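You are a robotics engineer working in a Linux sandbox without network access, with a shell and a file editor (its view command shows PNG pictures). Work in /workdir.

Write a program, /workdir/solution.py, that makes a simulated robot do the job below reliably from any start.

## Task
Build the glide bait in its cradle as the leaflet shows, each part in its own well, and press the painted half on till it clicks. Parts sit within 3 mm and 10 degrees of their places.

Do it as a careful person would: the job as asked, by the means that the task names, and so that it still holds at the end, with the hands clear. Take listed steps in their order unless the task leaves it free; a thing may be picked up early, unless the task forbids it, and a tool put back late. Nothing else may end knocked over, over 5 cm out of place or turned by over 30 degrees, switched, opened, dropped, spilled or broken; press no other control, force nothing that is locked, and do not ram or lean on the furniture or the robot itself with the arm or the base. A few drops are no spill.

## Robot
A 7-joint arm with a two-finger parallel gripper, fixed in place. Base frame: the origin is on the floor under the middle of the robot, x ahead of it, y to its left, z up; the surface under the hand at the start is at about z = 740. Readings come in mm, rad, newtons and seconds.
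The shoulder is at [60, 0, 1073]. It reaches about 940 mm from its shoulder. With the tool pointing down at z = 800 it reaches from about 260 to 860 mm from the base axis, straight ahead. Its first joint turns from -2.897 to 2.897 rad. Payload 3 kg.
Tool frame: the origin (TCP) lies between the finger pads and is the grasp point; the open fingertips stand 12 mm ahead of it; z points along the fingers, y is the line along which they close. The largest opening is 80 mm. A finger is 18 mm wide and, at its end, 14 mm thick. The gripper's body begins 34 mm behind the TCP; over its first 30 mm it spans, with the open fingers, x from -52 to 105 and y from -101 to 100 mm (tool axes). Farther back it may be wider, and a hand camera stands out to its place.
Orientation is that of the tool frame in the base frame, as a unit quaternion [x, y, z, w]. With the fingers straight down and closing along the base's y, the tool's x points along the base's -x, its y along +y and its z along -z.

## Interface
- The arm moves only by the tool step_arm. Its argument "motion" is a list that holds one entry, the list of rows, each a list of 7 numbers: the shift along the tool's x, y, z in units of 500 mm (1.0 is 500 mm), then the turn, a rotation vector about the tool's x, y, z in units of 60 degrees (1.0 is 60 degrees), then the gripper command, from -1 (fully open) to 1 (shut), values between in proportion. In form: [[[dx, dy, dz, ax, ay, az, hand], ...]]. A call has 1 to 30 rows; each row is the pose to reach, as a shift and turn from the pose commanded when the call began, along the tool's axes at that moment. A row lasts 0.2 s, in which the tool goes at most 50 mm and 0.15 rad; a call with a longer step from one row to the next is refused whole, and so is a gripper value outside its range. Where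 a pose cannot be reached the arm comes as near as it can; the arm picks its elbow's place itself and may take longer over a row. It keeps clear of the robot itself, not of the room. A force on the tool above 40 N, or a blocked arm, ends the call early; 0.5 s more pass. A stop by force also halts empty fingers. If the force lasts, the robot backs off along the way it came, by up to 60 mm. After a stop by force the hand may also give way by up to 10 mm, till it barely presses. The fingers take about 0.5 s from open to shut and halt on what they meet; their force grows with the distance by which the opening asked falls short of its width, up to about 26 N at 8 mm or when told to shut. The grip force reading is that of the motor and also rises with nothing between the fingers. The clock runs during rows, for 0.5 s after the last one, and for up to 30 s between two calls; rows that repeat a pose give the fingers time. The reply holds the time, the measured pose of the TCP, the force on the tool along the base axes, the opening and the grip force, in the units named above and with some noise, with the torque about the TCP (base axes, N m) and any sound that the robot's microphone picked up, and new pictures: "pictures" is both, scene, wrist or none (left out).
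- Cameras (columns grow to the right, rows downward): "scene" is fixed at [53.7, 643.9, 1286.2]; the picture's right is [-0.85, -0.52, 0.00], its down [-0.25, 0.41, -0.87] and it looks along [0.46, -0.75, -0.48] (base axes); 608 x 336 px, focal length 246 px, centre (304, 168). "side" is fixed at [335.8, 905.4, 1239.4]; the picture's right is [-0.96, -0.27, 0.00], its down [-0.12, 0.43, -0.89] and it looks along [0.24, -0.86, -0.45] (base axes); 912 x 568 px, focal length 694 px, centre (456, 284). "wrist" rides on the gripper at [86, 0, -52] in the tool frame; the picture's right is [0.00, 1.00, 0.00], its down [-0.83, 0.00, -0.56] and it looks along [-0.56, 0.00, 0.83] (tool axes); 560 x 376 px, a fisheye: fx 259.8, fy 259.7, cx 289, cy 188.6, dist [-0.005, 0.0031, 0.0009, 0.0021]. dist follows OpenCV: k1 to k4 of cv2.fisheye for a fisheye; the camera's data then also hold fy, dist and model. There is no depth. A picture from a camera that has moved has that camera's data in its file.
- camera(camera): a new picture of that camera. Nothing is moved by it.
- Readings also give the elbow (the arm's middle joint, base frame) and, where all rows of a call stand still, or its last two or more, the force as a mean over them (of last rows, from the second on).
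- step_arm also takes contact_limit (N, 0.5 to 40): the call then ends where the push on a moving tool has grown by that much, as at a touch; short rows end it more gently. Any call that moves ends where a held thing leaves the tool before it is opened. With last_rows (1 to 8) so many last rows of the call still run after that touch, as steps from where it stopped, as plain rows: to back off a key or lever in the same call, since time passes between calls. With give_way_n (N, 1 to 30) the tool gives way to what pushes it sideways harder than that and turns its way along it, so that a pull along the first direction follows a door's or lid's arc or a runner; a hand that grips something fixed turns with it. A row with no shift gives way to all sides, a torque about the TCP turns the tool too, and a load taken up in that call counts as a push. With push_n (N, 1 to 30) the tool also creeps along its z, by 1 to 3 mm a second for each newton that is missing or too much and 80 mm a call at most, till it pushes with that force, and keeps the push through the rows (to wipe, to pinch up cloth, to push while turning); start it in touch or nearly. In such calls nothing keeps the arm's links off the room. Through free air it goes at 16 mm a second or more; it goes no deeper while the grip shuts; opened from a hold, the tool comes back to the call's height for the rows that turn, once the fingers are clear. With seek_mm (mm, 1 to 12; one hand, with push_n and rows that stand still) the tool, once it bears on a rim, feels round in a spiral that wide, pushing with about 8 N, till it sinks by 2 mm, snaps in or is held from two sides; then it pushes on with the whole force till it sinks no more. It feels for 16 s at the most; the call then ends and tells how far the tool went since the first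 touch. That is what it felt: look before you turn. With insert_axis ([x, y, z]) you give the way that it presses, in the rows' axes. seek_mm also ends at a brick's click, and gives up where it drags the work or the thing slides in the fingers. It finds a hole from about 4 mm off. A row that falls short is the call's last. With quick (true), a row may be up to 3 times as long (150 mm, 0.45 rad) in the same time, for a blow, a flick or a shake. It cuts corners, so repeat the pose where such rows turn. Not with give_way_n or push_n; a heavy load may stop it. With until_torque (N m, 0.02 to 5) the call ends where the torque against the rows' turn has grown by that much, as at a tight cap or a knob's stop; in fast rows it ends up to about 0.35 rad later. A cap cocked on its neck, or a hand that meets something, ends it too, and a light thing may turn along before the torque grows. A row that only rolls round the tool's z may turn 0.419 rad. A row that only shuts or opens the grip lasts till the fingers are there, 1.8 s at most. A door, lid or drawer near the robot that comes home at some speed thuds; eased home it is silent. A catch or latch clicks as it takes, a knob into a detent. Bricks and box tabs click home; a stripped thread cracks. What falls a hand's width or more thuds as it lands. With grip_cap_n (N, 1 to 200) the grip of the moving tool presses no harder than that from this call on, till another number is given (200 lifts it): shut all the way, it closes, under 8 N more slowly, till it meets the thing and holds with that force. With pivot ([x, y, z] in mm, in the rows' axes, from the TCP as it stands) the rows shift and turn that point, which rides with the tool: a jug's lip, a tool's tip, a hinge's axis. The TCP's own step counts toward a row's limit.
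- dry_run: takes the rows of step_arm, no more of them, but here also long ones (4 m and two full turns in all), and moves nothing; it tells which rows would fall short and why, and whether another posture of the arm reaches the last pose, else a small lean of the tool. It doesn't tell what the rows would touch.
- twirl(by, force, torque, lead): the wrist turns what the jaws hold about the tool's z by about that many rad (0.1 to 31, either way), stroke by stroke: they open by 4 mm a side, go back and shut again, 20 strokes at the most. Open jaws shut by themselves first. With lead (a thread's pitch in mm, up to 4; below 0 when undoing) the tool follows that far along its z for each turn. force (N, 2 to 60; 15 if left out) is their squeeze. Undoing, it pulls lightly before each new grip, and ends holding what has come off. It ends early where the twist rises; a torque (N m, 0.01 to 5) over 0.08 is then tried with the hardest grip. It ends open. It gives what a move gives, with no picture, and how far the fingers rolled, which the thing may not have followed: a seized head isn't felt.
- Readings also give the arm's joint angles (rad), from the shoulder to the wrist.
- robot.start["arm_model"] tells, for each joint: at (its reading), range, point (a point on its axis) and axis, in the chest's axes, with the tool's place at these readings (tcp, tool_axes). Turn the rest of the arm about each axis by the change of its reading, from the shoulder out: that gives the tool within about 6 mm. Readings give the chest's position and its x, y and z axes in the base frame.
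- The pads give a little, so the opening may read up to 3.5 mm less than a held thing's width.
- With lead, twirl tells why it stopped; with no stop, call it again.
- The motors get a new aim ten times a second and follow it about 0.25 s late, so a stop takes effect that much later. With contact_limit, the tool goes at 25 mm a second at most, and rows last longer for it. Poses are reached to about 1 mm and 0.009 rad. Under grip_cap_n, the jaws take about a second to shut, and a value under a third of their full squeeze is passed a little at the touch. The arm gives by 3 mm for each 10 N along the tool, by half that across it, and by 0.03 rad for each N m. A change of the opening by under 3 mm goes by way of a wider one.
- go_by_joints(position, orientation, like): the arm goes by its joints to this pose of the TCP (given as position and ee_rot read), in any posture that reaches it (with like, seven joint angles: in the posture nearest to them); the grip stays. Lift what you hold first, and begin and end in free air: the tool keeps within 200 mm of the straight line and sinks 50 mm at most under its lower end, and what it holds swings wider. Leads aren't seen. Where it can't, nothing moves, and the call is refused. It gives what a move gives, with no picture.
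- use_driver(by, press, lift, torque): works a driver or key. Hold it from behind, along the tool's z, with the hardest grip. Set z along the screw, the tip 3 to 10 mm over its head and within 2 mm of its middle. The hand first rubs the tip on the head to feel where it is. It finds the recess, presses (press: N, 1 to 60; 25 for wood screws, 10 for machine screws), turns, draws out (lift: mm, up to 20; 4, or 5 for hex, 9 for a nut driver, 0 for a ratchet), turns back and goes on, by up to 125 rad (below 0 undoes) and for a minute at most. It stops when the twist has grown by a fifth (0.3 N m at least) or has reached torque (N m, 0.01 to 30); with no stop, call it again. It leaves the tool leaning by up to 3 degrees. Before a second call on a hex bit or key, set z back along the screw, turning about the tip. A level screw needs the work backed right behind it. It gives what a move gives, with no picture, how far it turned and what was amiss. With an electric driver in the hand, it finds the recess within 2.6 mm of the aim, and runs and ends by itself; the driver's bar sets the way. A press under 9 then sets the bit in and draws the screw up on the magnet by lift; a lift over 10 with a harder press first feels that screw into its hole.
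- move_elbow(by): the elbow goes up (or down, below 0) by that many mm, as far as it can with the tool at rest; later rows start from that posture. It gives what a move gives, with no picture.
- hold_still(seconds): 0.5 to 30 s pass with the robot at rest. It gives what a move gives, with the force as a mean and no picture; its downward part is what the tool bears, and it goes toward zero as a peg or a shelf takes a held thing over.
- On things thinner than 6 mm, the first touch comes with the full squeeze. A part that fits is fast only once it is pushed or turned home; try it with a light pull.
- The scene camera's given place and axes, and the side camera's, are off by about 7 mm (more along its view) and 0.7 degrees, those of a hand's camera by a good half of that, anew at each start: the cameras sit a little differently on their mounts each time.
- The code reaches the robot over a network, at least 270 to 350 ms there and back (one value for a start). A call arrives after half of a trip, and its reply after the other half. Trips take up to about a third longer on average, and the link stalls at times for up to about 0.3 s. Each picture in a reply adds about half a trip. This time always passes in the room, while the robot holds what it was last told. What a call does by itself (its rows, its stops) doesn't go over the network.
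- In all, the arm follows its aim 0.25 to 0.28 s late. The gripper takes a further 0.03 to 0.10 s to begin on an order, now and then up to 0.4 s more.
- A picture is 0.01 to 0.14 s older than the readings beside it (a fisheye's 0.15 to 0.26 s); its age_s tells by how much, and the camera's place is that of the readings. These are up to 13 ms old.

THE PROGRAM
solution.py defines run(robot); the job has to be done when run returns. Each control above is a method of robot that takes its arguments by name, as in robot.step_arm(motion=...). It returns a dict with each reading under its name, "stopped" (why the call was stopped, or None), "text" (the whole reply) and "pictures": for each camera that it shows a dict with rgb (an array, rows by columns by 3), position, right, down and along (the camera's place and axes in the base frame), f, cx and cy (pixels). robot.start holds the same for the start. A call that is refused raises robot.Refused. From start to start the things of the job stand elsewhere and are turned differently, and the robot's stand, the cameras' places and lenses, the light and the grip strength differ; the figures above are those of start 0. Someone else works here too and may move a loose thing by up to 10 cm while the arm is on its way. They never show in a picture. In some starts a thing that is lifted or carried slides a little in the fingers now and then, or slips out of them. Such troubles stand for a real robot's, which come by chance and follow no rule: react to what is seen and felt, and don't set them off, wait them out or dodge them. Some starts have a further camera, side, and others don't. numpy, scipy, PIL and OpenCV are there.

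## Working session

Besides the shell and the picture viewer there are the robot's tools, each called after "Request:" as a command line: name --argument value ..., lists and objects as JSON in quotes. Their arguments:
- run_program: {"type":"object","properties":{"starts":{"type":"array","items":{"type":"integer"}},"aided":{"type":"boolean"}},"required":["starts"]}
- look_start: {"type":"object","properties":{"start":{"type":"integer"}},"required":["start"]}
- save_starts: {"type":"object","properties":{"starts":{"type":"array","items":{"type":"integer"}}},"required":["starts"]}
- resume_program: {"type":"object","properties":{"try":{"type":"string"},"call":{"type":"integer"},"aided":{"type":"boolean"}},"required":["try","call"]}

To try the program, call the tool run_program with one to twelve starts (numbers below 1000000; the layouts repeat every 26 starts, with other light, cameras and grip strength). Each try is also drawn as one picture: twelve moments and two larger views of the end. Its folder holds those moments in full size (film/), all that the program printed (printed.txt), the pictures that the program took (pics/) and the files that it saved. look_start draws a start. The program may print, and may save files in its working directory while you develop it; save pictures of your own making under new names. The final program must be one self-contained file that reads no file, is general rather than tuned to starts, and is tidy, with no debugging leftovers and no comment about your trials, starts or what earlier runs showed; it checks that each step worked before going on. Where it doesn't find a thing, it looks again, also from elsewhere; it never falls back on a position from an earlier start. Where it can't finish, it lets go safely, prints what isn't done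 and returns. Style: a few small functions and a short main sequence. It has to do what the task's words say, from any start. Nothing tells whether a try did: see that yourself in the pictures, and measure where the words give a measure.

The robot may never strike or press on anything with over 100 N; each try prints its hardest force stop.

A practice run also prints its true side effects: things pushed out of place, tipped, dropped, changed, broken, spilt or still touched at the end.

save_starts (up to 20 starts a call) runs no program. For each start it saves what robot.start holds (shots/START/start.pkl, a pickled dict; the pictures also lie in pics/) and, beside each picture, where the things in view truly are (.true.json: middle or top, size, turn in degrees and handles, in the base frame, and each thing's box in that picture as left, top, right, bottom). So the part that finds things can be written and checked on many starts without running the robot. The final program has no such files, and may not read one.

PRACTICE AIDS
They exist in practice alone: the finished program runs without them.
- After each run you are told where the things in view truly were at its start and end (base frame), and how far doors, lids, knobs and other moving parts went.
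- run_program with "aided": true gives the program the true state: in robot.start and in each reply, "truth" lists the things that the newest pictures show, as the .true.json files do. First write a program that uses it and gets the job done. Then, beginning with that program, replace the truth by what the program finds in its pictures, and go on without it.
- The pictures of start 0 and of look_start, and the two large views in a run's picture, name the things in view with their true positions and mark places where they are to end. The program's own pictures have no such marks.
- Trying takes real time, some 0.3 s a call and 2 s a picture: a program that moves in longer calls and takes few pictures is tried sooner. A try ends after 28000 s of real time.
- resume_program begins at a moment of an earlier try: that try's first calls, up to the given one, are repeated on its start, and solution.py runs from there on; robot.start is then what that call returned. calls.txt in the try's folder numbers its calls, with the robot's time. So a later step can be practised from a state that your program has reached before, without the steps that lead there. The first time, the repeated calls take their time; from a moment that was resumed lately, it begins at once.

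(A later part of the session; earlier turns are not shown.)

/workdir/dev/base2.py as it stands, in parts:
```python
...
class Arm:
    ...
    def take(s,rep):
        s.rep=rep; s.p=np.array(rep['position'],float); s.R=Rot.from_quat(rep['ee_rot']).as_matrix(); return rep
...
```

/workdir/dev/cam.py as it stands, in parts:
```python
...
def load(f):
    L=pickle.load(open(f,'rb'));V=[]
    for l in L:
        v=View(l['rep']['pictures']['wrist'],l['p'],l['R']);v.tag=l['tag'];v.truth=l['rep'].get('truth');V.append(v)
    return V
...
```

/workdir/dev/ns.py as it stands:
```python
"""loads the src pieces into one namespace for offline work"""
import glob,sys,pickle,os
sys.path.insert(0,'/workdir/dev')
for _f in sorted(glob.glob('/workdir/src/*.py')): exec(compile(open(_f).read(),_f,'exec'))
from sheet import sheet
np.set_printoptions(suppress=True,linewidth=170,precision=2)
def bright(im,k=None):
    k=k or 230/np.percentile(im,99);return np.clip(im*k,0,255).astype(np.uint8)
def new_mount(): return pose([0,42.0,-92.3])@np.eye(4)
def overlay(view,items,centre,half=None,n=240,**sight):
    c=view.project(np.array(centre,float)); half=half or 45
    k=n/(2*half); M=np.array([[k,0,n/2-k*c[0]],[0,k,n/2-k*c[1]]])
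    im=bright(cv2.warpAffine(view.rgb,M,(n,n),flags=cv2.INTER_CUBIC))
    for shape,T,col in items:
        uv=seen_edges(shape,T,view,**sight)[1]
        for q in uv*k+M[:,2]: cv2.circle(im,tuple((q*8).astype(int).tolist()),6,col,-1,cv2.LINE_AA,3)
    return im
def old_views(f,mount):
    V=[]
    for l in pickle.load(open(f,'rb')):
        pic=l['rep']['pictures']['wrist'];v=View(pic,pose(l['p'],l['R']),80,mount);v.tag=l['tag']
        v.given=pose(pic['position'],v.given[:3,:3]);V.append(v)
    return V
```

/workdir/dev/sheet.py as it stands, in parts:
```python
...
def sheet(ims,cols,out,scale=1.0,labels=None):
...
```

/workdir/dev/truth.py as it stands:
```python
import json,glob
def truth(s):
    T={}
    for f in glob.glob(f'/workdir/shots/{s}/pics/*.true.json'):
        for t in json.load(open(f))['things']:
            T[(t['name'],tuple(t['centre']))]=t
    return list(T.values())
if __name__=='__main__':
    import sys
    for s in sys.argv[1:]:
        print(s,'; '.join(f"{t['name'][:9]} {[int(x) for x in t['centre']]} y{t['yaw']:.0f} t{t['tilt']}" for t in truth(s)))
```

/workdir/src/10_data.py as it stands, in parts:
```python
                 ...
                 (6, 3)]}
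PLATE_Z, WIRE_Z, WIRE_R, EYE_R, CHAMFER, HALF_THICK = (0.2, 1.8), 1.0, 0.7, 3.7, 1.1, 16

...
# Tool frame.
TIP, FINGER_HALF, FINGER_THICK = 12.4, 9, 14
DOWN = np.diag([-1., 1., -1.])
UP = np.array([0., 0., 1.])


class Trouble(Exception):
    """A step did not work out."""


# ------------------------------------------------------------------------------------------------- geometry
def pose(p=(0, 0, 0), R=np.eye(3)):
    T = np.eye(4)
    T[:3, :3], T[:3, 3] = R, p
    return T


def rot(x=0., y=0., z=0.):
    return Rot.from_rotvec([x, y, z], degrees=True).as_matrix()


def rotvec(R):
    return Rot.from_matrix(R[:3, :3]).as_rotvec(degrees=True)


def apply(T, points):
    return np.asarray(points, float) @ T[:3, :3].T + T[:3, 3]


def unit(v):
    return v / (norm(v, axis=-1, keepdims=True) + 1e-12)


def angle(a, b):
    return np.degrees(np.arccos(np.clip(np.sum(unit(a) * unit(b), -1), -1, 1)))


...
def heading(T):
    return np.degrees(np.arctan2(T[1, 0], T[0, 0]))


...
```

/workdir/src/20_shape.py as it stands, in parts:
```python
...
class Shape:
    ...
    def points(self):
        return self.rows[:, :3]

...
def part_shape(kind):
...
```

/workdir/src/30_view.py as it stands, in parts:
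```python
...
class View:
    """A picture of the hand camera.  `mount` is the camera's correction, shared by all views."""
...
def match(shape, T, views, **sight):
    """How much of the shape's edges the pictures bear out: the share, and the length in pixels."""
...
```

```bash
cd /workdir && cat dev/model.py dev/base2.py dev/sheet.py solution.py; python3 dev/truth.py 3 0; cat runs/006_start3/printed.txt | head -60
```

```text
exec(open('/workdir/dev/ns.py').read())
import time
mount=np.eye(4);V=old_views('runs/005_start3/log.pkl',mount)
L=[v for v in V if v.tag=='lower'];face=face_shape(LEAFLET)
t=time.time();T=fit(face,pose([661,99,773],rot(z=-90)),L,(8,5,3,2,1.4,1,1),calibrate=True)
print(time.time()-t,T[:3,3],rotvec(T),mount[:3,3],rotvec(mount),match(face,T,L))
for v in L: del v.tensor
planes=pickle.load(open('dev/planes.pkl','rb'))
def P0(n,xy,yaw=0): o,R=planes[n];return pose(o,R)@pose([*xy,-1.8],rot(z=yaw))
init={'red':('red fin',P0('red',(-7.4,13.7))),'yellow':('yellow fin',P0('yellow',(-13.2,-12.5))),'green':('green fin',P0('green',(-6,-15))),'tail':('tail fin',P0('tail',(-35.3,4),-9))}
for tag,kind,c,yaw,R,off in [('hanger23','hanger',(568,-230.5,754),-170,rot(x=23),(0,9.5,0)),('hanger0','hanger',(573,-370.5,749),-60,rot(),(0,9.5,0)),('tie','tie',(779,-289.5,750),104,rot(y=-26),(16,0,0)),('weight','weight',(636,-151.5,758),0,rot(),(0,0,0)),('rattle','rattle',(600,-261.5,758),0,rot(),(0,0,0)),('dowel','dowel',(557,-82.5,758),0,rot(),(0,0,0))]:
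    init[tag]=(kind,pose(c,rot(z=yaw)@R)@pose(off))
ims=[];res={}
for tag,(kind,T) in init.items():
    vs=[v for v in V if v.tag==tag];vs=vs[3:6]+[V[28],V[29],V[35]] if tag=='tail' else vs
    T=fit(SHAPES[kind],T,vs,(4,3,2,1.4,1,1));res[tag]=(kind,T,[V.index(v) for v in vs])
    print(tag,T[:3,3],'up',T[2,:3],'tilt %.1f'%angle(T[:3,2],UP),np.round(match(SHAPES[kind],T,vs),2))
    c=apply(T,SHAPES[kind].points.mean(0))
    ims+=[overlay(v,[(SHAPES[kind],T,(0,255,255))],c,100 if tag=='tail' else 65 if 'fin' in kind else 42,280) for v in (vs[0],vs[2],vs[4])]
    for v in vs: del v.tensor
sheet(ims,6,'/tmp/a.png');pickle.dump((mount,res),open('dev/res3.pkl','wb'))
import numpy as np, cv2, pickle
from scipy.spatial.transform import Rotation as Rot
np.set_printoptions(suppress=True,linewidth=160,precision=2)
def rz(a): return Rot.from_euler('z',a,degrees=True).as_matrix()
def ry(a): return Rot.from_euler('y',a,degrees=True).as_matrix()
def rx(a): return Rot.from_euler('x',a,degrees=True).as_matrix()
DOWN=np.diag([-1.,1,-1])
class Arm:
    def __init__(s,robot):
        s.r=robot; s.take(robot.start); s.hand=-1 if s.rep['opening']>75 else 1; s.log=[]; s.cp,s.cR=s.p,s.R
    def take(s,rep):
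        s.rep=rep; s.p=np.array(rep['position'],float); s.R=Rot.from_quat(rep['ee_rot']).as_matrix(); return rep
    def go(s,p=None,R=None,opening=None,step=40,turn=.13,hold=0,tag='',**kw):
        p=s.cp if p is None else np.asarray(p,float); R=s.cR if R is None else R
        if opening is not None: s.hand=1-opening/40
        while True:
            d=s.cR.T@(p-s.cp); w=Rot.from_matrix(s.cR.T@R).as_rotvec()
            n=max(1,int(np.ceil(max(np.linalg.norm(d)/step,np.linalg.norm(w)/turn))))
            m=min(n,30-hold)
            rows=[[*(d*k/n/500),*(w*k/n/(np.pi/3)),s.hand] for k in range(1,m+1)]
            rows+=[rows[-1]]*hold
            rep=s.take(s.r.step_arm(motion=[[list(map(float,r)) for r in rows]],**kw))
            s.cp=s.cp+s.cR@d*m/n; s.cR=s.cR@Rot.from_rotvec(w*m/n).as_matrix()
            if m==n or rep['stopped']: break
        if tag: s.say(tag)
        if rep['stopped'] or 'push_n' in kw: s.cp,s.cR=s.p,s.R
        if rep.get('pictures'): s.log.append(dict(tag=tag,p=s.p,R=s.R,rep=rep))
        return rep
    def say(s,tag):
        r=s.rep
        extra={k:v for k,v in r.items() if k not in ('stopped','text','t','position','ee_rot','ft_force','wrist_torque','opening','gripper_force','joint angles','elbow','chest position','chest axes','pictures','truth') and not k.startswith('joints allow')}
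        print(f"{tag} t{r['t']} p{s.p} e{s.p-s.cp} {np.degrees(Rot.from_matrix(s.R@s.cR.T).as_rotvec())} F{r['ft_force']} o{r['opening']} g{r['gripper_force']}",r['stopped'] or '',extra or '')
    def save(s,name='log.pkl'):
        pickle.dump(s.log,open(name,'wb'))
import sys,pickle,numpy as np,cv2
def sheet(ims,cols,out,scale=1.0,labels=None):
    ims=[cv2.resize(np.ascontiguousarray(i),None,fx=scale,fy=scale,interpolation=cv2.INTER_CUBIC if scale>1 else cv2.INTER_AREA) for i in ims]
    h=max(i.shape[0] for i in ims);w=max(i.shape[1] for i in ims)
    rows=(len(ims)+cols-1)//cols
    W=np.zeros((rows*h,cols*w,3),np.uint8)
    for k,i in enumerate(ims):
        if i.ndim==2: i=np.dstack([i]*3)
        if labels: cv2.putText(i,str(labels[k]),(3,13),0,.45,(255,255,0),1)
        W[k//cols*h:k//cols*h+i.shape[0],k%cols*w:k%cols*w+i.shape[1]]=i
    cv2.imwrite(out,W[...,::-1])
import numpy as np, cv2, pickle
from scipy.spatial.transform import Rotation as Rot
np.set_printoptions(suppress=True,linewidth=160,precision=2)
def rz(a): return Rot.from_euler('z',a,degrees=True).as_matrix()
def ry(a): return Rot.from_euler('y',a,degrees=True).as_matrix()
def rx(a): return Rot.from_euler('x',a,degrees=True).as_matrix()
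DOWN=np.diag([-1.,1,-1])
class Arm:
    def __init__(s,robot):
        s.r=robot; s.take(robot.start); s.hand=-1 if s.rep['opening']>75 else 1; s.log=[]; s.cp,s.cR=s.p,s.R
    def take(s,rep):
        s.rep=rep; s.p=np.array(rep['position'],float); s.R=Rot.from_quat(rep['ee_rot']).as_matrix(); return rep
    def go(s,p=None,R=None,opening=None,step=40,turn=.13,hold=0,tag='',**kw):
        p=s.cp if p is None else np.asarray(p,float); R=s.cR if R is None else R
        if opening is not None: s.hand=1-opening/40
        while True:
            d=s.cR.T@(p-s.cp); w=Rot.from_matrix(s.cR.T@R).as_rotvec()
            n=max(1,int(np.ceil(max(np.linalg.norm(d)/step,np.linalg.norm(w)/turn))))
            m=min(n,30-hold)
            rows=[[*(d*k/n/500),*(w*k/n/(np.pi/3)),s.hand] for k in range(1,m+1)]
            rows+=[rows[-1]]*hold
            rep=s.take(s.r.step_arm(motion=[[list(map(float,r)) for r in rows]],**kw))
            s.cp=s.cp+s.cR@d*m/n; s.cR=s.cR@Rot.from_rotvec(w*m/n).as_matrix()
            if m==n or rep['stopped']: break
        if tag: s.say(tag)
        if rep['stopped'] or 'push_n' in kw: s.cp,s.cR=s.p,s.R
        if rep.get('pictures'): s.log.append(dict(tag=tag,p=s.p,R=s.R,rep=rep))
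        return rep
    def say(s,tag):
        r=s.rep
        extra={k:v for k,v in r.items() if k not in ('stopped','text','t','position','ee_rot','ft_force','wrist_torque','opening','gripper_force','joint angles','elbow','chest position','chest axes','pictures','truth') and not k.startswith('joints allow')}
        print(f"{tag} t{r['t']} p{s.p} e{s.p-s.cp} {np.degrees(Rot.from_matrix(s.R@s.cR.T).as_rotvec())} F{r['ft_force']} o{r['opening']} g{r['gripper_force']}",r['stopped'] or '',extra or '')
    def save(s,name='log.pkl'):
        pickle.dump(s.log,open(name,'wb'))
def rel(a,ds,**kw):
    rows=[[*(a.R.T@np.array(d)/500),0,0,0,a.hand] for d in ds]
    return a.take(a.r.step_arm(motion=[[list(map(float,r)) for r in rows]],**kw))
def run(robot):
    a=Arm(robot); g=np.random.default_rng(1)
    a.go([450,0,800],DOWN,0)
    for lean in (56,48,-30,-40):
        R=ry(lean)@DOWN if lean>0 else rz(-170)@ry(lean)@DOWN
        if lean==-30: a.go([400,0,830],DOWN); a.go([400,0,830],rz(-90)@DOWN)
        a.go([360,0,830],R); a.go([360,0,795 if lean<0 else 775],R,tag=f'lean{lean}')
        a.go([360,0,745],R,step=1.5,contact_limit=2.5); a.go(hold=2); print('touch',lean,a.p,a.R[2],a.rep['mean force'])
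        a.go(a.cp+[0,0,40])
    a.go([400,0,850],rz(-90)@DOWN); a.go([400,0,850],DOWN); a.go([558,99,830],rz(90)@DOWN)
    for mode in ('plain','dither','descend'):
        for k in range(5):
            T=np.array([558+g.uniform(-20,20),99+g.uniform(-100,100),800])
            a.cp,a.cR=a.p,a.R
            a.go(T+[0,0,12 if mode=='descend' else 0],rz(90)@DOWN,step=25); E=[a.p-T]
            for i in range(4):
                d=T-a.p
                if mode=='plain': rel(a,[d])
                elif mode=='dither': rel(a,[d+2*np.array([1,1,1]),d-1.2*np.array([1,1,1]),d+.6*np.array([1,1,1]),d])
                else: rel(a,[d+[0,0,9-3*i]])
                E.append(a.p-T)
            rel(a,[[0,0,-2*j] for j in range(1,5)]);E.append(a.p-T)
            print(mode,' '.join('(%.1f %.1f %.1f)'%tuple(e) for e in E))
            rel(a,[[0,0,30]])
3 lower bai [661, 99, 765] y-90 t0; grey lead [608, -188, 758] y126 t0; grey lead [734, -97, 758] y109 t0; grey lead [562, -307, 749] y116 t0; grey lead [637, -151, 758] y-178 t0; brass rat [803, 133, 749] y156 t0; brass rat [669, -191, 758] y-160 t0; brass rat [601, -261, 758] y-93 t0; blue dowe [558, -82, 758] y-40 t0; blue dowe [778, -117, 758] y-49 t0; short hoo [569, -230, 754] y-170 t23; short hoo [574, -370, 749] y-60 t0; long line [780, -289, 750] y104 t26; green bac [676, 483, 748] y-85 t19; yellow ba [567, 440, 754] y161 t18; red belly [557, 306, 754] y174 t17
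0 lower bai [661, 49, 765] y-90 t0; grey lead [492, -214, 746] y-91 t90; grey lead [688, -318, 758] y177 t0; grey lead [671, -151, 758] y145 t0; grey lead [648, -239, 758] y-127 t0; brass rat [604, -284, 758] y156 t0; brass rat [739, -327, 749] y147 t0; brass rat [615, -328, 749] y-90 t0; blue dowe [800, -151, 749] y-116 t0; blue dowe [610, -174, 758] y-76 t0; short hoo [796, -185, 750] y66 t48; short hoo [577, -204, 754] y57 t23; long line [497, -365, 749] y53 t0; green bac [616, 447, 745] y125 t15; yellow ba [721, 440, 747] y47 t33; red belly [659, 325, 754] y-71 t17
far t2.4 p[452.1  -1.  799.6] e[ 2.1 -1.  -0.4] [ 0.   -0.11  0.  ] F[0.3, -0.6, 0.2] o0.2 g24.7  
again t3.6 p[451.6  -1.3 799.5] e[ 1.6 -1.3 -0.5] [0. 0. 0.] F[-1.2, -0.2, 0.1] o0.2 g25.1  {'mean force': [0.09, -0.11, -0.24]}
again t5.7 p[451.6  -1.3 799.5] e[ 1.6 -1.3 -0.5] [0. 0. 0.] F[-0.4, 0.0, -0.3] o0.2 g24.9  {'mean force': [-0.23, -0.02, -0.2]}
small[0.3, 0, 0] t6.9 p[451.7  -0.2 799.3] e[ 1.4 -0.2 -0.7] [0. 0. 0.] F[0.5, -0.8, -0.7] o0.2 g24.7  
small[0.3, 0, 0] t8.1 p[451.7  -0.2 799.3] e[ 1.1 -0.2 -0.7] [0. 0. 0.] F[0.3, 0.8, 0.5] o0.2 g25.0  
small[-0.6, 0, 0] t9.3 p[450.4   0.1 799.3] e[ 0.4  0.1 -0.7] [0. 0. 0.] F[0.1, -0.2, -0.3] o0.2 g24.8  
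small[0, 0.5, 0] t10.4 p[450.4   0.1 799.3] e[ 0.4 -0.4 -0.7] [0. 0. 0.] F[0.1, -0.2, -0.1] o0.2 g25.0  
small[0, -1, 0] t11.4 p[450.3   0.1 800.4] e[0.3 0.6 0.4] [0. 0. 0.] F[-0.6, 0.3, 0.7] o0.2 g25.2  
small[0, 0, -0.5] t12.5 p[450.3   0.1 800.4] e[0.3 0.6 0.9] [0. 0. 0.] F[1.0, 0.3, -0.3] o0.2 g25.0  
small[0, 3, 0] t13.6 p[450.3   3.4 800.4] e[0.3 0.9 0.9] [0. 0. 0.] F[0.3, 0.6, 0.3] o0.2 g24.8  
small[20, 0, 0] t14.7 p[470.7   3.  799.5] e[0.7 0.5 0. ] [0.   0.11 0.  ] F[-0.4, -0.5, -0.8] o0.2 g25.1  
low t16.6 p[450.5  -0.4 763. ] e[ 0.5 -0.4  1. ] [0. 0. 0.] F[-0.6, -0.8, 0.5] o0.2 g24.9  {'mean force': [0.02, 0.2, -0.49]}
touch t18.9 p[450.2   0.2 753. ] e[0.2 0.2 8. ] [0. 0. 0.] F[0.7, 0.8, -1.4] o0.2 g25.0 stopped in row 7: the force on the tool changed by as much as was asked; the commanded pose now lies on the row's line, as far along as the tool got {'stopped in row 7': "the force on the tool changed by as much as was asked; the commanded pose now lies on the row's line, as far along as the tool got"}
t: 18.9
position: [450.2, 0.2, 753.0]
ee_rot: [0.0, 1.0, 0.0, 0.0]
ft_force: [0.7, 0.8, -1.4]
wrist_torque: [-0.04, 0.06, 0.06]
opening: 0.2
gripper_force: 25.0
joint angles: [0.005, 0.374, -0.002, 2.695, 0.012, 0.072, -0.009]
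elbow: [253.5, 1.1, 1339.0]
joints allow a turn about the tool's z of: [2.967, -4.538]
chest position: [0.0, -0.0, 1073.1]
chest axes: [[1.0, 0.0, 0.0], [0.0, 1.0, 0.0], [0.0, 0.0, 1.0]]
stopped in row 7: the force on the tool changed by as much as was asked; the commanded pose now lies on the row's line, as far along as the tool got
stay t20.6 p[450.3   0.2 752.4] e[ 0.1  0.  -0.6] [0. 0. 0.] F[0.1, 0.6, 1.0] o0.2 g25.1  {'mean force': [-0.42, -0.1, 0.37]}
press1 t22.2 p[450.4   0.2 752.4] e[0.2 0.  0.4] [0. 0. 0.] F[-0.7, 0.1, 3.1] o0.2 g25.4  {'mean force': [-0.58, -0.21, 3.05]}
press2 t23.9 p[450.4   0.2 752.4] e[0.2 0.  2.4] [0. 0. 0.] F[-2.1, -0.2, 9.0] o0.2 g25.4  {'mean force': [-1.99, -0.31, 8.57]}
up t25.5 p[449.5   0.3 828.5] e[-0.5  0.3 -1.5] [0. 0. 0.] F[-0.5, -0.3, -0.2] o0.2 g24.3  
over t29.3 p[659.7 113.6 821.9] e[-0.15 -0.3  -1.87] [ 0.08  0.24 -0.08] F[0.7, 0.1, 0.9] o72.0 g0.0  {'mean force': [0.56, 0.07, -0.22]}
down t32.8 p[659.9 114.4 773.1] e[ 0.05  0.5  -1.67] [ 0.08  0.24 -0.08] F[-0.2, 0.2, 0.6] o72.0 g0.1  {'mean force': [0.16, 0.28, -0.18]}
shut t34.7 p[659.8 114.3 773.3] e[-0.05  0.4  -1.47] [-0.08  0.24 -0.16] F[0.2, -0.4, 0.1] o56.6 g32.2  {'mean force': [-0.44, -0.02, 0.12]}
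lift t36.9 p[659.5 113.8 812.5] e[-0.35 -0.1  -1.27] [ 0.    0.16 -0.16] F[0.9, -0.3, -1.3] o56.6 g32.2  {'mean force': [-0.22, -0.08, -0.8]}
carry t39.7 p[555.3 114.  811.5] e[-1.6   0.1  -2.27] [ 0.    0.16 -0.16] F[-0.4, -0.1, -0.6] o56.6 g32.5  {'mean force': [-0.24, 0.04, -0.55]}
set t43.6 p[556.6 113.7 779.2] e[-0.3  -0.2   2.43] [-0.24  0.08 -0.16] F[-0.2, 0.9, 0.2] o56.6 g31.6 stopped in row 13: the force on the tool changed by as much as was asked; the commanded pose now lies on the row's line, as far along as the tool got {'stopped in row 13': "the force on the tool changed by as much as was asked; the commanded pose now lies on the row's line, as far along as the tool got"}
stay t45.5 p[556.5 113.7 779.2] e[-0.1  0.   0. ] [0.   0.   0.16] F[0.1, 2.7, -0.7] o56.6 g31.7  {'mean force': [0.6, 2.3, -0.34]}
open t47.1 p[556.3 112.4 779.3] e[-0.3 -1.3  0.1] [ 0.08 -0.08  0.16] F[-0.9, 0.4, 0.7] o72.6 g0.1  {'mean force': [0.2, 0.47, 0.11]}
up t48.4 p[557.9 112.9 829.1] e[ 1.3 -0.8 -0.1] [0. 0. 0.] F[0.1, 0.1, -0.9] o72.6 g0.1  
look t49.9 p[559.3 119.  833.5] e[ 1.25  0.1  -0.27] [ 0.24 -0.08  0.  ] F[0.6, 0.4, 0.2] o72.6 g0.0  {'mean force': [0.06, 0.04, 0.07]}
look t53.9 p[617.   98.8 832.7] e[-1.05 -0.1  -1.07] [ 0.34 -0.23  0.34] F[-0.1, 0.1, 0.6] o72.6 g0.0  {'mean force': [-0.08, 0.01, -0.18]}
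{'name': 'lower bait half', 'centre': [557.0, 98.0, 771.0], 'size': [290.0, 58.0, 16.0], 'yaw': -90.0, 'tilt': 0, 'foot_top_z': [763.0, 779.0]}
```

View /workdir/start0/pics/000_side.png

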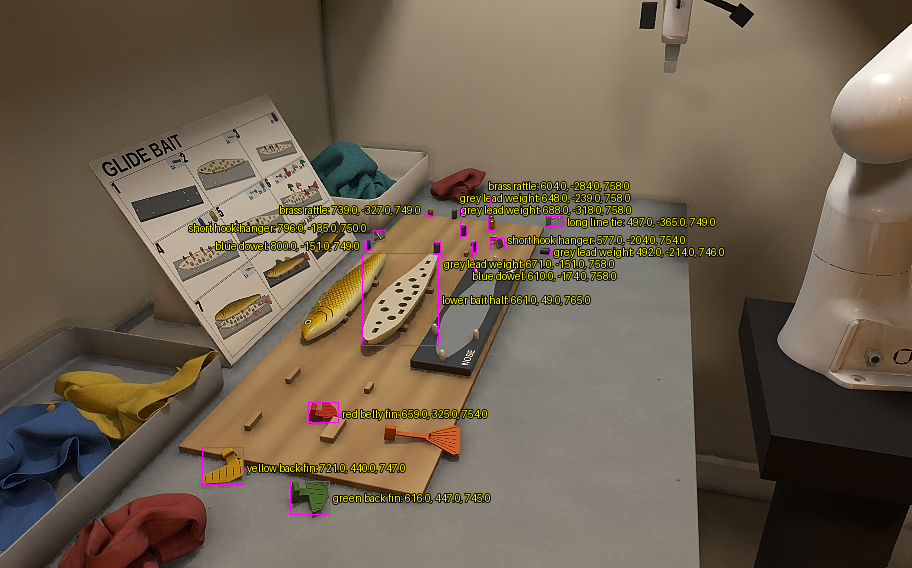

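```bash
cd /workdir && df -h . | tail -1 && ls runs/005_start3 runs/005_start3/pics | head -20 && python3 - <<'E'
exec(open('/workdir/dev/ns.py').read())
L=pickle.load(open('runs/005_start3/log.pkl','rb'))
p=L[0]['rep']['pictures']['wrist'];print({k:v for k,v in p.items() if k!='rgb'})
f=sorted(glob.glob('runs/005_start3/pics/*wrist.png'));print(f[:3])
for g in f[:3]: print(np.abs(cv2.imread(g)[...,::-1].astype(int)-p['rgb']).mean())
o=[]
for l in L:
    p=l['rep']['pictures']['wrist'];A=np.array([p['right'],p['down'],p['along']]).T
    o.append(np.r_[A.T@(np.array(p['position'])-l['p']), rotvec(l['R'].T@A)])
print(np.mean(o,0),np.std(o,0))
S=pickle.load(open('shots/3/start.pkl','rb'));print(S['arm_model'])
E
```

```text
/dev/vda        252G  1.6G   80G   2% /
runs/005_start3:
calls.txt
film
film.png
log.pkl
pics
printed.txt
solution.py

runs/005_start3/pics:
000_scene.json
000_scene.png
000_side.json
000_side.png
000_wrist.json
000_wrist.png
002_wrist.json
002_wrist.png
004_wrist.json
004_wrist.png
{'position': array([660.8,  97.1, 943.4]), 'right': array([0., 1., 0.]), 'down': array([ 1., -0.,  0.]), 'along': array([ 0.,  0., -1.]), 'f': 259.8, 'cx': 289.0, 'cy': 188.6, 'fy': 259.7, 'dist': array([-0.01,  0.  ,  0.  ,  0.  ]), 'model': 'fisheye', 'age_s': 0.215}
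['runs/005_start3/pics/000_wrist.png', 'runs/005_start3/pics/002_wrist.png', 'runs/005_start3/pics/004_wrist.png']
34.93727520263425
0.0
21.86186518490375
[ -0.32 -42.17 -92.45 -26.81 -26.87  87.08] [0.86 0.66 0.42 0.13 0.1  0.12]
{'at': [-0.01606, -0.18884, -0.03805, 2.21447, -0.00803, 1.11614, -0.04992], 'range': [[-2.86234, 2.86234], [-1.72788, 1.72788], [-2.86234, 2.86234], [0.10472, 3.03687], [-2.86234, 2.86234], [-0.57596, 3.12414], [-3.64774, 2.07694]], 'point': [[60.0, 0.0, 0.0], [60.0, 0.0, 0.0], [0.7, 1.0, 310.4], [81.6, -3.5, 325.9], [462.3, -23.2, 231.2], [462.3, -23.2, 231.2], [550.2, -27.6, 124.2]], 'axis': [[0.0, 0.0, 1.0], [0.0161, 0.9999, 0.0], [-0.1877, 0.003, 0.9822], [0.0535, 0.9985, 0.0071], [0.8972, -0.0449, -0.4394], [0.05, 0.9988, 0.0], [-0.0002, 0.0, -1.0]], 'slides': [False, False, False, False, False, False, False], 'tcp': [550.1, -27.6, 24.2], 'tool_axes': [[-1.0, 0.0, 0.0002], [0.0, 1.0, 0.0], [-0.0002, 0.0, -1.0]]}
```

```bash
cd /workdir && cat > /tmp/wz.py <<'E'
exec(open('/workdir/dev/ns.py').read())
mount,res=pickle.load(open('dev/res3.pkl','rb'));V=old_views('runs/005_start3/log.pkl',mount)
for tag in ('hanger23','hanger0','tie'):
    kind,T0,idx=res[tag];vs=[V[i] for i in idx]
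    for wz in (-1,0,0.5,1,1.5,2):
        WIRE_Z=wz;sh=part_shape(kind);T=fit(sh,T0,vs,(2,1.4,1,1));print(tag,wz,np.round(match(sh,T,vs)[0],3),T[:3,3],'%.1f'%angle(T[:3,2],UP))
    for v in vs: del v.tensor
E
python3 /tmp/wz.py
```

```text
hanger23 -1 0.793 [ 569.36 -238.76  759.16] 22.9
hanger23 0 0.772 [ 569.36 -238.77  759.1 ] 23.0
hanger23 0.5 0.761 [ 569.36 -238.78  759.07] 23.0
hanger23 1 0.753 [ 569.36 -238.81  759.04] 23.2
hanger23 1.5 0.757 [ 569.36 -238.85  759.  ] 23.4
hanger23 2 0.751 [ 569.37 -238.94  758.88] 23.9
hanger0 -1 0.686 [ 580.87 -366.34  750.65] 0.3
hanger0 0 0.703 [ 580.89 -366.3   750.49] 0.4
hanger0 0.5 0.696 [ 580.91 -366.29  750.42] 0.4
hanger0 1 0.693 [ 580.94 -366.27  750.36] 0.5
hanger0 1.5 0.688 [ 580.96 -366.25  750.3 ] 0.6
hanger0 2 0.682 [ 580.99 -366.24  750.23] 0.8
tie -1 0.808 [ 775.99 -275.56  758.16] 25.0
tie 0 0.803 [ 776.   -275.47  757.99] 26.3
tie 0.5 0.805 [ 776.   -275.41  757.88] 26.8
tie 1 0.802 [ 776.   -275.37  757.8 ] 27.5
tie 1.5 0.792 [ 776.01 -275.33  757.72] 28.1
tie 2 0.786 [ 776.01 -275.28  757.66] 28.8
```

```bash
cd /workdir && cat > /tmp/wz.py <<'E'
exec(open('/workdir/dev/ns.py').read())
mount,res=pickle.load(open('dev/res3.pkl','rb'));V=old_views('runs/005_start3/log.pkl',mount)
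ims=[];WIRE_Z=0
for tag in ('hanger23','hanger0','tie'):
    kind,T0,idx=res[tag];vs=[V[i] for i in idx];sh=part_shape(kind);T=fit(sh,T0,vs,(2,1.4,1,1))
    c=apply(T,sh.points.mean(0))
    ims+=[overlay(v,[],c,45,260) for v in vs]+[overlay(v,[(sh,T,(0,255,255))],c,45,260) for v in vs]
    for v in vs: del v.tensor
sheet(ims,6,'/tmp/a.png')
E
python3 /tmp/wz.py
```

```text
(no output)
```

View /tmp/a.png

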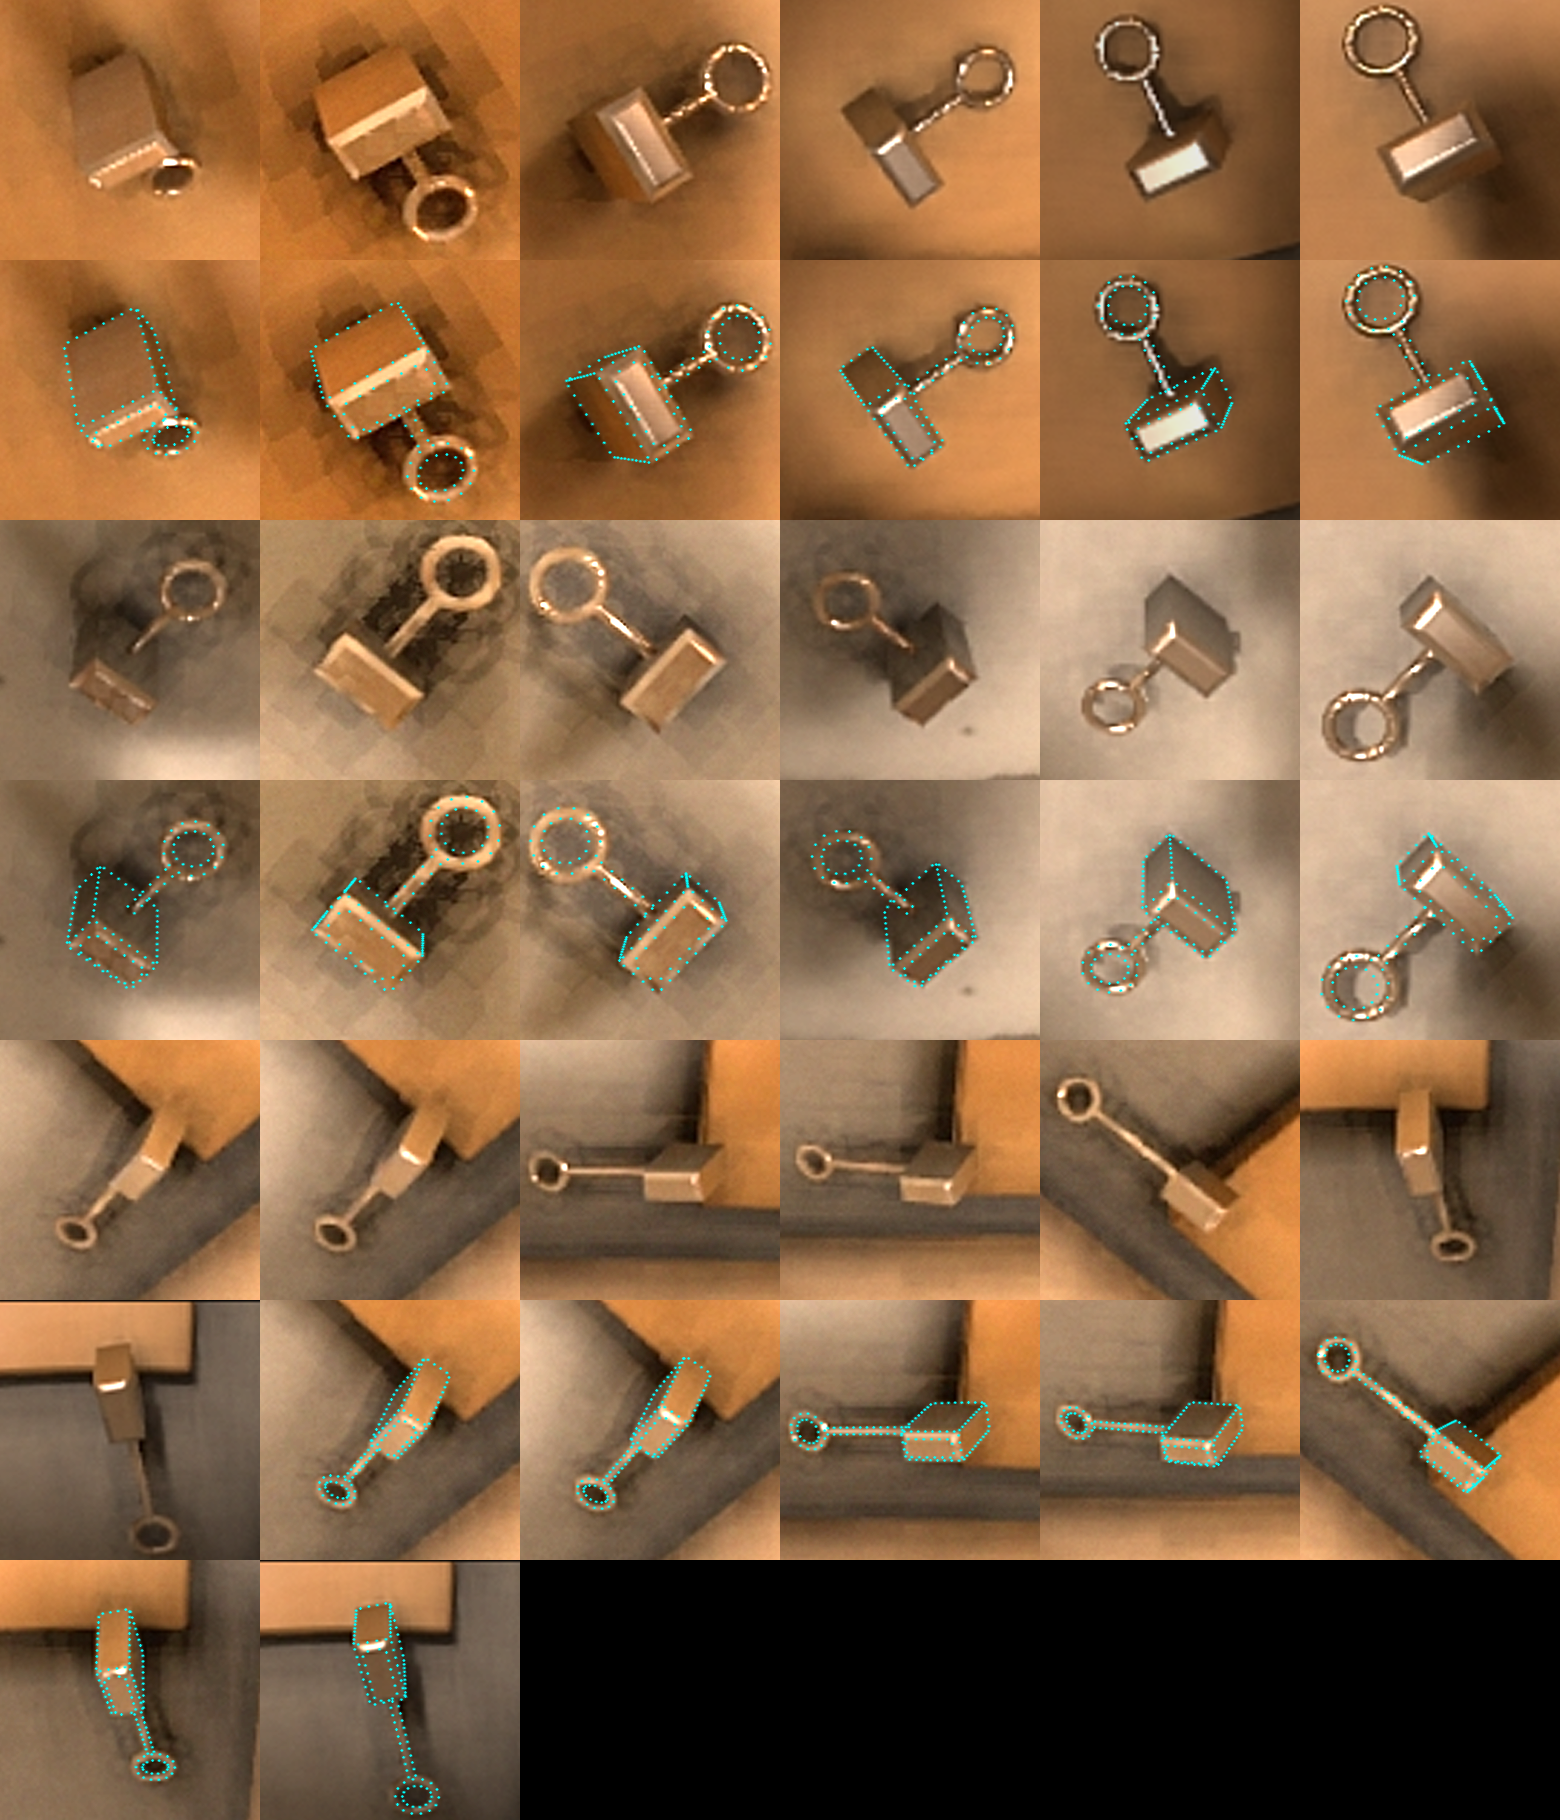

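```bash
cd /workdir && python3 - <<'E'
import re
s=open('src/10_data.py').read()
s=s.replace("PLATE_Z, WIRE_Z, WIRE_R, EYE_R, CHAMFER, HALF_THICK = (0.2, 1.8), 1.0, 0.7, 3.7, 1.1, 16","PLATE_Z, WIRE_Z, WIRE_R, EYE_R, CHAMFER, HALF_THICK = (0.2, 1.8), 0.3, 0.75, 3.7, 1.1, 16")
s=s.replace('''TIP, FINGER_HALF, FINGER_THICK = 12.4, 9, 14
DOWN = np.diag([-1., 1., -1.])
''','''TIP, FINGER_HALF, FINGER_THICK = 12.4, 9, 14
HAND_BOXES = [((-24, -101, -62), (24, 101, -34)), ((-34, -103, -104), (34, 103, -62)),
              ((-54, -40, -104), (-24, 40, -44)), ((50, -24, -100), (97, 24, -44)), ((97, -24, -100), (112, 24, -58)),
              ((-55, -55, -290), (55, 55, -104))]
CAMERA_AT, CAMERA_AXES = np.array([86.5, 0, -52.8]), np.array([(0, 1, 0), (-0.83, 0, -0.558), (-0.558, 0, 0.83)]).T
DOWN = np.diag([-1., 1., -1.])

# Base frame.
SHOULDER, TABLE_TOP = np.array([60., 0., 1073.]), 740
''')
open('src/10_data.py','w').write(s)
E
cat > src/40_arm.py <<'E'
# ------------------------------------------------------------------------------------------------- the arm
def azimuth(p):
    return np.degrees(np.arctan2(p[..., 1] - SHOULDER[1], p[..., 0] - SHOULDER[0]))


def to_turns(T):
    """Tool poses as rows of x, y, z, a lean about x and about y, and a yaw on the side that the wrist allows."""
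    axis = np.cross(-UP, T[..., :3, 2])
    lean = unit(axis) * angle(-UP, T[..., :3, 2])[..., None]
    level = Rot.from_rotvec(-lean, degrees=True).as_matrix() @ T[..., :3, :3] @ DOWN
    middle = azimuth(T[..., :3, 3]) + WRIST_MIDDLE
    yaw = (np.degrees(np.arctan2(level[..., 1, 0], level[..., 0, 0])) - middle + 180) % 360 - 180 + middle
    return np.concatenate([T[..., :3, 3], lean[..., :2], yaw[..., None]], -1)


def from_turns(q):
    lean, yaw = Rot.from_rotvec(q[..., 3:] * (1, 1, 0), degrees=True), Rot.from_rotvec(q[..., 3:] * UP, degrees=True)
    return pose(q[..., :3], (lean * yaw).as_matrix() @ DOWN)


def path(poses, step=40, turn=7.5):
    """The poses in steps from the first of the given ones through the others."""
    corners, steps = to_turns(np.array(poses)), []
    for a, b in zip(corners[:-1], corners[1:]):
        n = max(norm(b[:3] - a[:3]) / step, norm(b[3:] - a[3:]) / turn)
        steps += list(np.linspace(a, b, int(n) + 2)[1:])
    return from_turns(np.array(steps))


def in_reach(T, spare=0):
    """Which of the tool poses the arm can take."""
    p, along = T[..., :3, 3] - SHOULDER, T[..., :3, 2]
    side = unit(np.cross(UP, p))
    wrist = p - 207 * along - 88 * unit(np.cross(along, side))
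    span, out = norm(wrist, axis=-1), np.cross(side, UP)
    forearm = np.arccos(np.clip((392.8 ** 2 + span ** 2 - 326.6 ** 2) / (2 * 392.8 * span), -1, 1))
    lean_out = np.arctan2(np.sum(along * out, -1), -along[..., 2])
    bend = 77.9 - np.degrees(lean_out + forearm - np.arcsin(wrist[..., 2] / span))
    roll = to_turns(T)[..., 5] - azimuth(T[..., :3, 3]) - WRIST_MIDDLE
    return (span < 707 - spare) & (span > 270) & (bend > spare - 27) & (abs(roll) < 152 - spare)


class Arm:
    """The robot, with the pose last commanded (`aim`) and the one last measured (`tool`)."""

    def __init__(self, robot):
        self.robot, self.reply = robot, robot.start
        self.aim, self.grip = self.tool, self.reply["opening"]
        self.mount = pose(-CAMERA_AT @ CAMERA_AXES * -1)

    @property
    def tool(self):
        return pose(self.reply["position"], Rot.from_quat(self.reply["ee_rot"]).as_matrix())

    def send(self, poses, **options):
        """One call of step_arm.  Tells whether it ran to its end."""
        steps = inv(self.aim) @ np.array(poses)
        rows = np.c_[steps[:, :3, 3] / 500, rotvec(steps) / 60, np.full(len(steps), max(1 - self.grip / 40, -1))]
        self.reply = self.robot.step_arm(motion=[rows.tolist()], **options)
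        behind = norm(self.tool[:3, 3] - poses[-1][:3, 3])
        self.aim = self.tool if self.reply["stopped"] or behind > 12 or "push_n" in options else poses[-1]
        return not self.reply["stopped"]

    def move(self, *poses, step=40, rest=0, pictures="none", **options):
        """Moves through the poses and rests there for so many rows.  Tells whether nothing stopped it."""
        steps = path([self.aim, *poses], step)
        steps = [*steps, *[steps[-1]] * rest]
        while len(steps) > 22:
            if not self.send(steps[:20], **options):
                return False
            steps = steps[20:]
        return self.send(steps, pictures=pictures, **options)

    def settle(self, T, within=0.45):
        """Works off what is left between the tool and T across the tool's way down."""
        for _ in range(4):
            error = (T[:3, 3] - self.tool[:3, 3])
            if norm(error[:2]) < within and abs(error[2]) < 1:
                break
            self.send([pose(error) @ self.aim])

    def fingers(self, opening):
        self.grip = opening
        self.send([self.aim])
        return self.reply["opening"]

    def picture(self, *poses):
        """Moves through the poses, if there are any, and takes a picture at rest."""
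        if not self.move(*poses or [self.aim], rest=2 if poses else 0, pictures="wrist"):
            raise Trouble(self.reply["stopped"])
        return View(self.reply["pictures"]["wrist"], self.tool, self.reply["opening"], self.mount)


E
sed -i 's/self.mount = pose(-CAMERA_AT @ CAMERA_AXES \* -1)/self.mount = pose(CAMERA_AT @ CAMERA_AXES)/' src/40_arm.py
python3 - <<'E'
s=open('/workdir/src/10_data.py').read()
s=s.replace('''SHOULDER, TABLE_TOP = np.array([60., 0., 1073.]), 740
''','''SHOULDER, TABLE_TOP, WRIST_MIDDLE = np.array([60., 0., 1073.]), 740, 45
''')
s=s.replace('''    T = np.eye(4)
    T[:3, :3], T[:3, 3] = R, p
    return T
''','''    T = np.zeros(np.broadcast_shapes(np.shape(p)[:-1], np.shape(R)[:-2]) + (4, 4))
    T[..., :3, :3], T[..., :3, 3], T[..., 3, 3] = R, p, 1
    return T
''')
s=s.replace('''    return Rot.from_rotvec([x, y, z], degrees=True).as_matrix()
''','''    return Rot.from_rotvec(np.stack(np.broadcast_arrays(x, y, z), -1), degrees=True).as_matrix()
''')
s=s.replace("Rot.from_matrix(R[:3, :3]).as_rotvec","Rot.from_matrix(R[..., :3, :3]).as_rotvec")
s=s.replace('''    return np.asarray(points, float) @ T[:3, :3].T + T[:3, 3]
''','''    shift = T[:3, 3] if T.ndim == 2 else T[:, None, :3, 3]
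    return np.asarray(points, float) @ T[..., :3, :3].swapaxes(-1, -2) + shift
''')
open('/workdir/src/10_data.py','w').write(s)
E
cat > dev/rec.py <<'E'


# ================================================================= development only
import pickle as _pk, traceback as _tb, time as _tm
np.set_printoptions(suppress=True, linewidth=170, precision=1)
class _Rec:
    def __init__(s, robot):
        s._r, s.Refused, s.start, s.log, s.tag = robot, robot.Refused, robot.start, [], ''
        s._keep('start', {}, robot.start)
    def _keep(s, name, kw, rep):
        r = dict(rep); r['pictures'] = {}
        for c, p in (rep.get('pictures') or {}).items():
            if c == 'wrist':
                p = dict(p); p['rgb'] = cv2.imencode('.png', p['rgb'])[1]; r['pictures'][c] = p
        s.log.append((name, kw, r, s.tag))
    def __getattr__(s, name):
        def call(**kw):
            rep = getattr(s._r, name)(**kw); s._keep(name, kw, rep); return rep
        return call
_run = run
def run(robot):
    global _ROBOT
    r = _ROBOT = _Rec(robot); t = _tm.process_time(); w = _tm.time()
    try: _run(r)
    except Exception: print(_tb.format_exc()[-1500:])
    _pk.dump(r.log, open('log.pkl', 'wb'))
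    print('calls', len(r.log) - 1, 'pictures', sum(1 for l in r.log if l[2]['pictures']), 'cpu %.0f wall %.0f' % (_tm.process_time() - t, _tm.time() - w), 'sim', r.log[-1][2].get('t'))
E
cat > /tmp/t.py <<'E'
exec(open('/workdir/dev/ns.py').read())
print(CAMERA_AT@CAMERA_AXES, rotvec(Rot.from_matrix(CAMERA_AXES).as_matrix()))
T=pose([450,0,753],rot(y=-20)@rot(z=200)@DOWN);q=to_turns(T);print(q,np.abs(from_turns(q)-T).max(),in_reach(T))
for r in (780,790,800,810): print(r,in_reach(pose([60+r,0,765],DOWN)),in_reach(pose([60+r+70,0,765],rot(y=-25)@DOWN)))
print(path([T,pose([300,400,900],DOWN)]).shape)
E
python3 /tmp/t.py
```

```text
[  0.   -42.33 -92.09] [-26.56 -26.56  87.12]
[450.   0. 753.   0. -20. 200.] 4.204747661162855e-12 False
780 True True
790 False False
800 False False
810 False False
(27, 4, 4)
```

```bash
cd /workdir && sed -i 's/span < 707 - spare/span < 712 - spare/' src/40_arm.py && cat >> src/40_arm.py <<'E'
def aimed(target, R, distance, right=0, up=20):
    """The tool pose, turned by R, in whose picture the target shows so many degrees off the middle."""
    ray = unit(np.stack(np.broadcast_arrays(np.tan(np.radians(right)), -np.tan(np.radians(up)), 1), -1))
    local = CAMERA_AT + np.asarray(distance)[..., None] * ray @ CAMERA_AXES.T
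    return pose(target - np.einsum("...ij,...j->...i", R, local), R)


E
cat > dev/collect1.py <<'E'
def run(robot):
    arm = Arm(robot)
    t = [t for t in robot.start['truth'] if t['name'].startswith('lower')][0]
    lower = pose([*t['centre'][:2], 773], rot(z=t['yaw'])); bench = lower @ pose([0, -103, 6.4])
    robot.tag = 'over'
    R = rot(z=22)
    arm.picture(pose(SHOULDER * (1, 1, 0) + R @ (516, 0, 1020), R @ DOWN))
    robot.tag = 'cal'
    out = heading(lower) + 90
    for yaw, pitch, d, right in ((-70, 0, 170, 0), (-60, 28, 150, 0), (0, 28, 170, 0), (0, -10, 170, 0), (80, 0, 170, 0), (100, 28, 150, 0)):
        arm.picture(aimed(lower[:3, 3], rot(z=out + yaw) @ rot(y=pitch) @ DOWN, d, right, 12))
    robot.tag = 'survey'
    k = 1
    for x in (-390, -220, 50, 230, 410):
        k = -k
        for y in (-190, -70, 50, 170)[::k]:
            if x < 0 and y < -100: continue
            T = pose(apply(bench, (x, y + 86, TABLE_Z + 147)), rot(z=out) @ DOWN)
            while not in_reach(T, 8): T[:2, 3] -= 10 * unit(T[:2, 3] - SHOULDER[:2])
            arm.picture(T)
E
cat > dev/build.sh <<'E'
#!/bin/bash
# build.sh [extra dev files]: concatenates the pieces into solution.py
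cd /workdir; cat src/*.py "$@" > solution.py; python3 -m py_compile solution.py && wc -l solution.py
E
chmod +x dev/build.sh; dev/build.sh dev/collect1.py dev/rec.py
```

```text
514 solution.py
```

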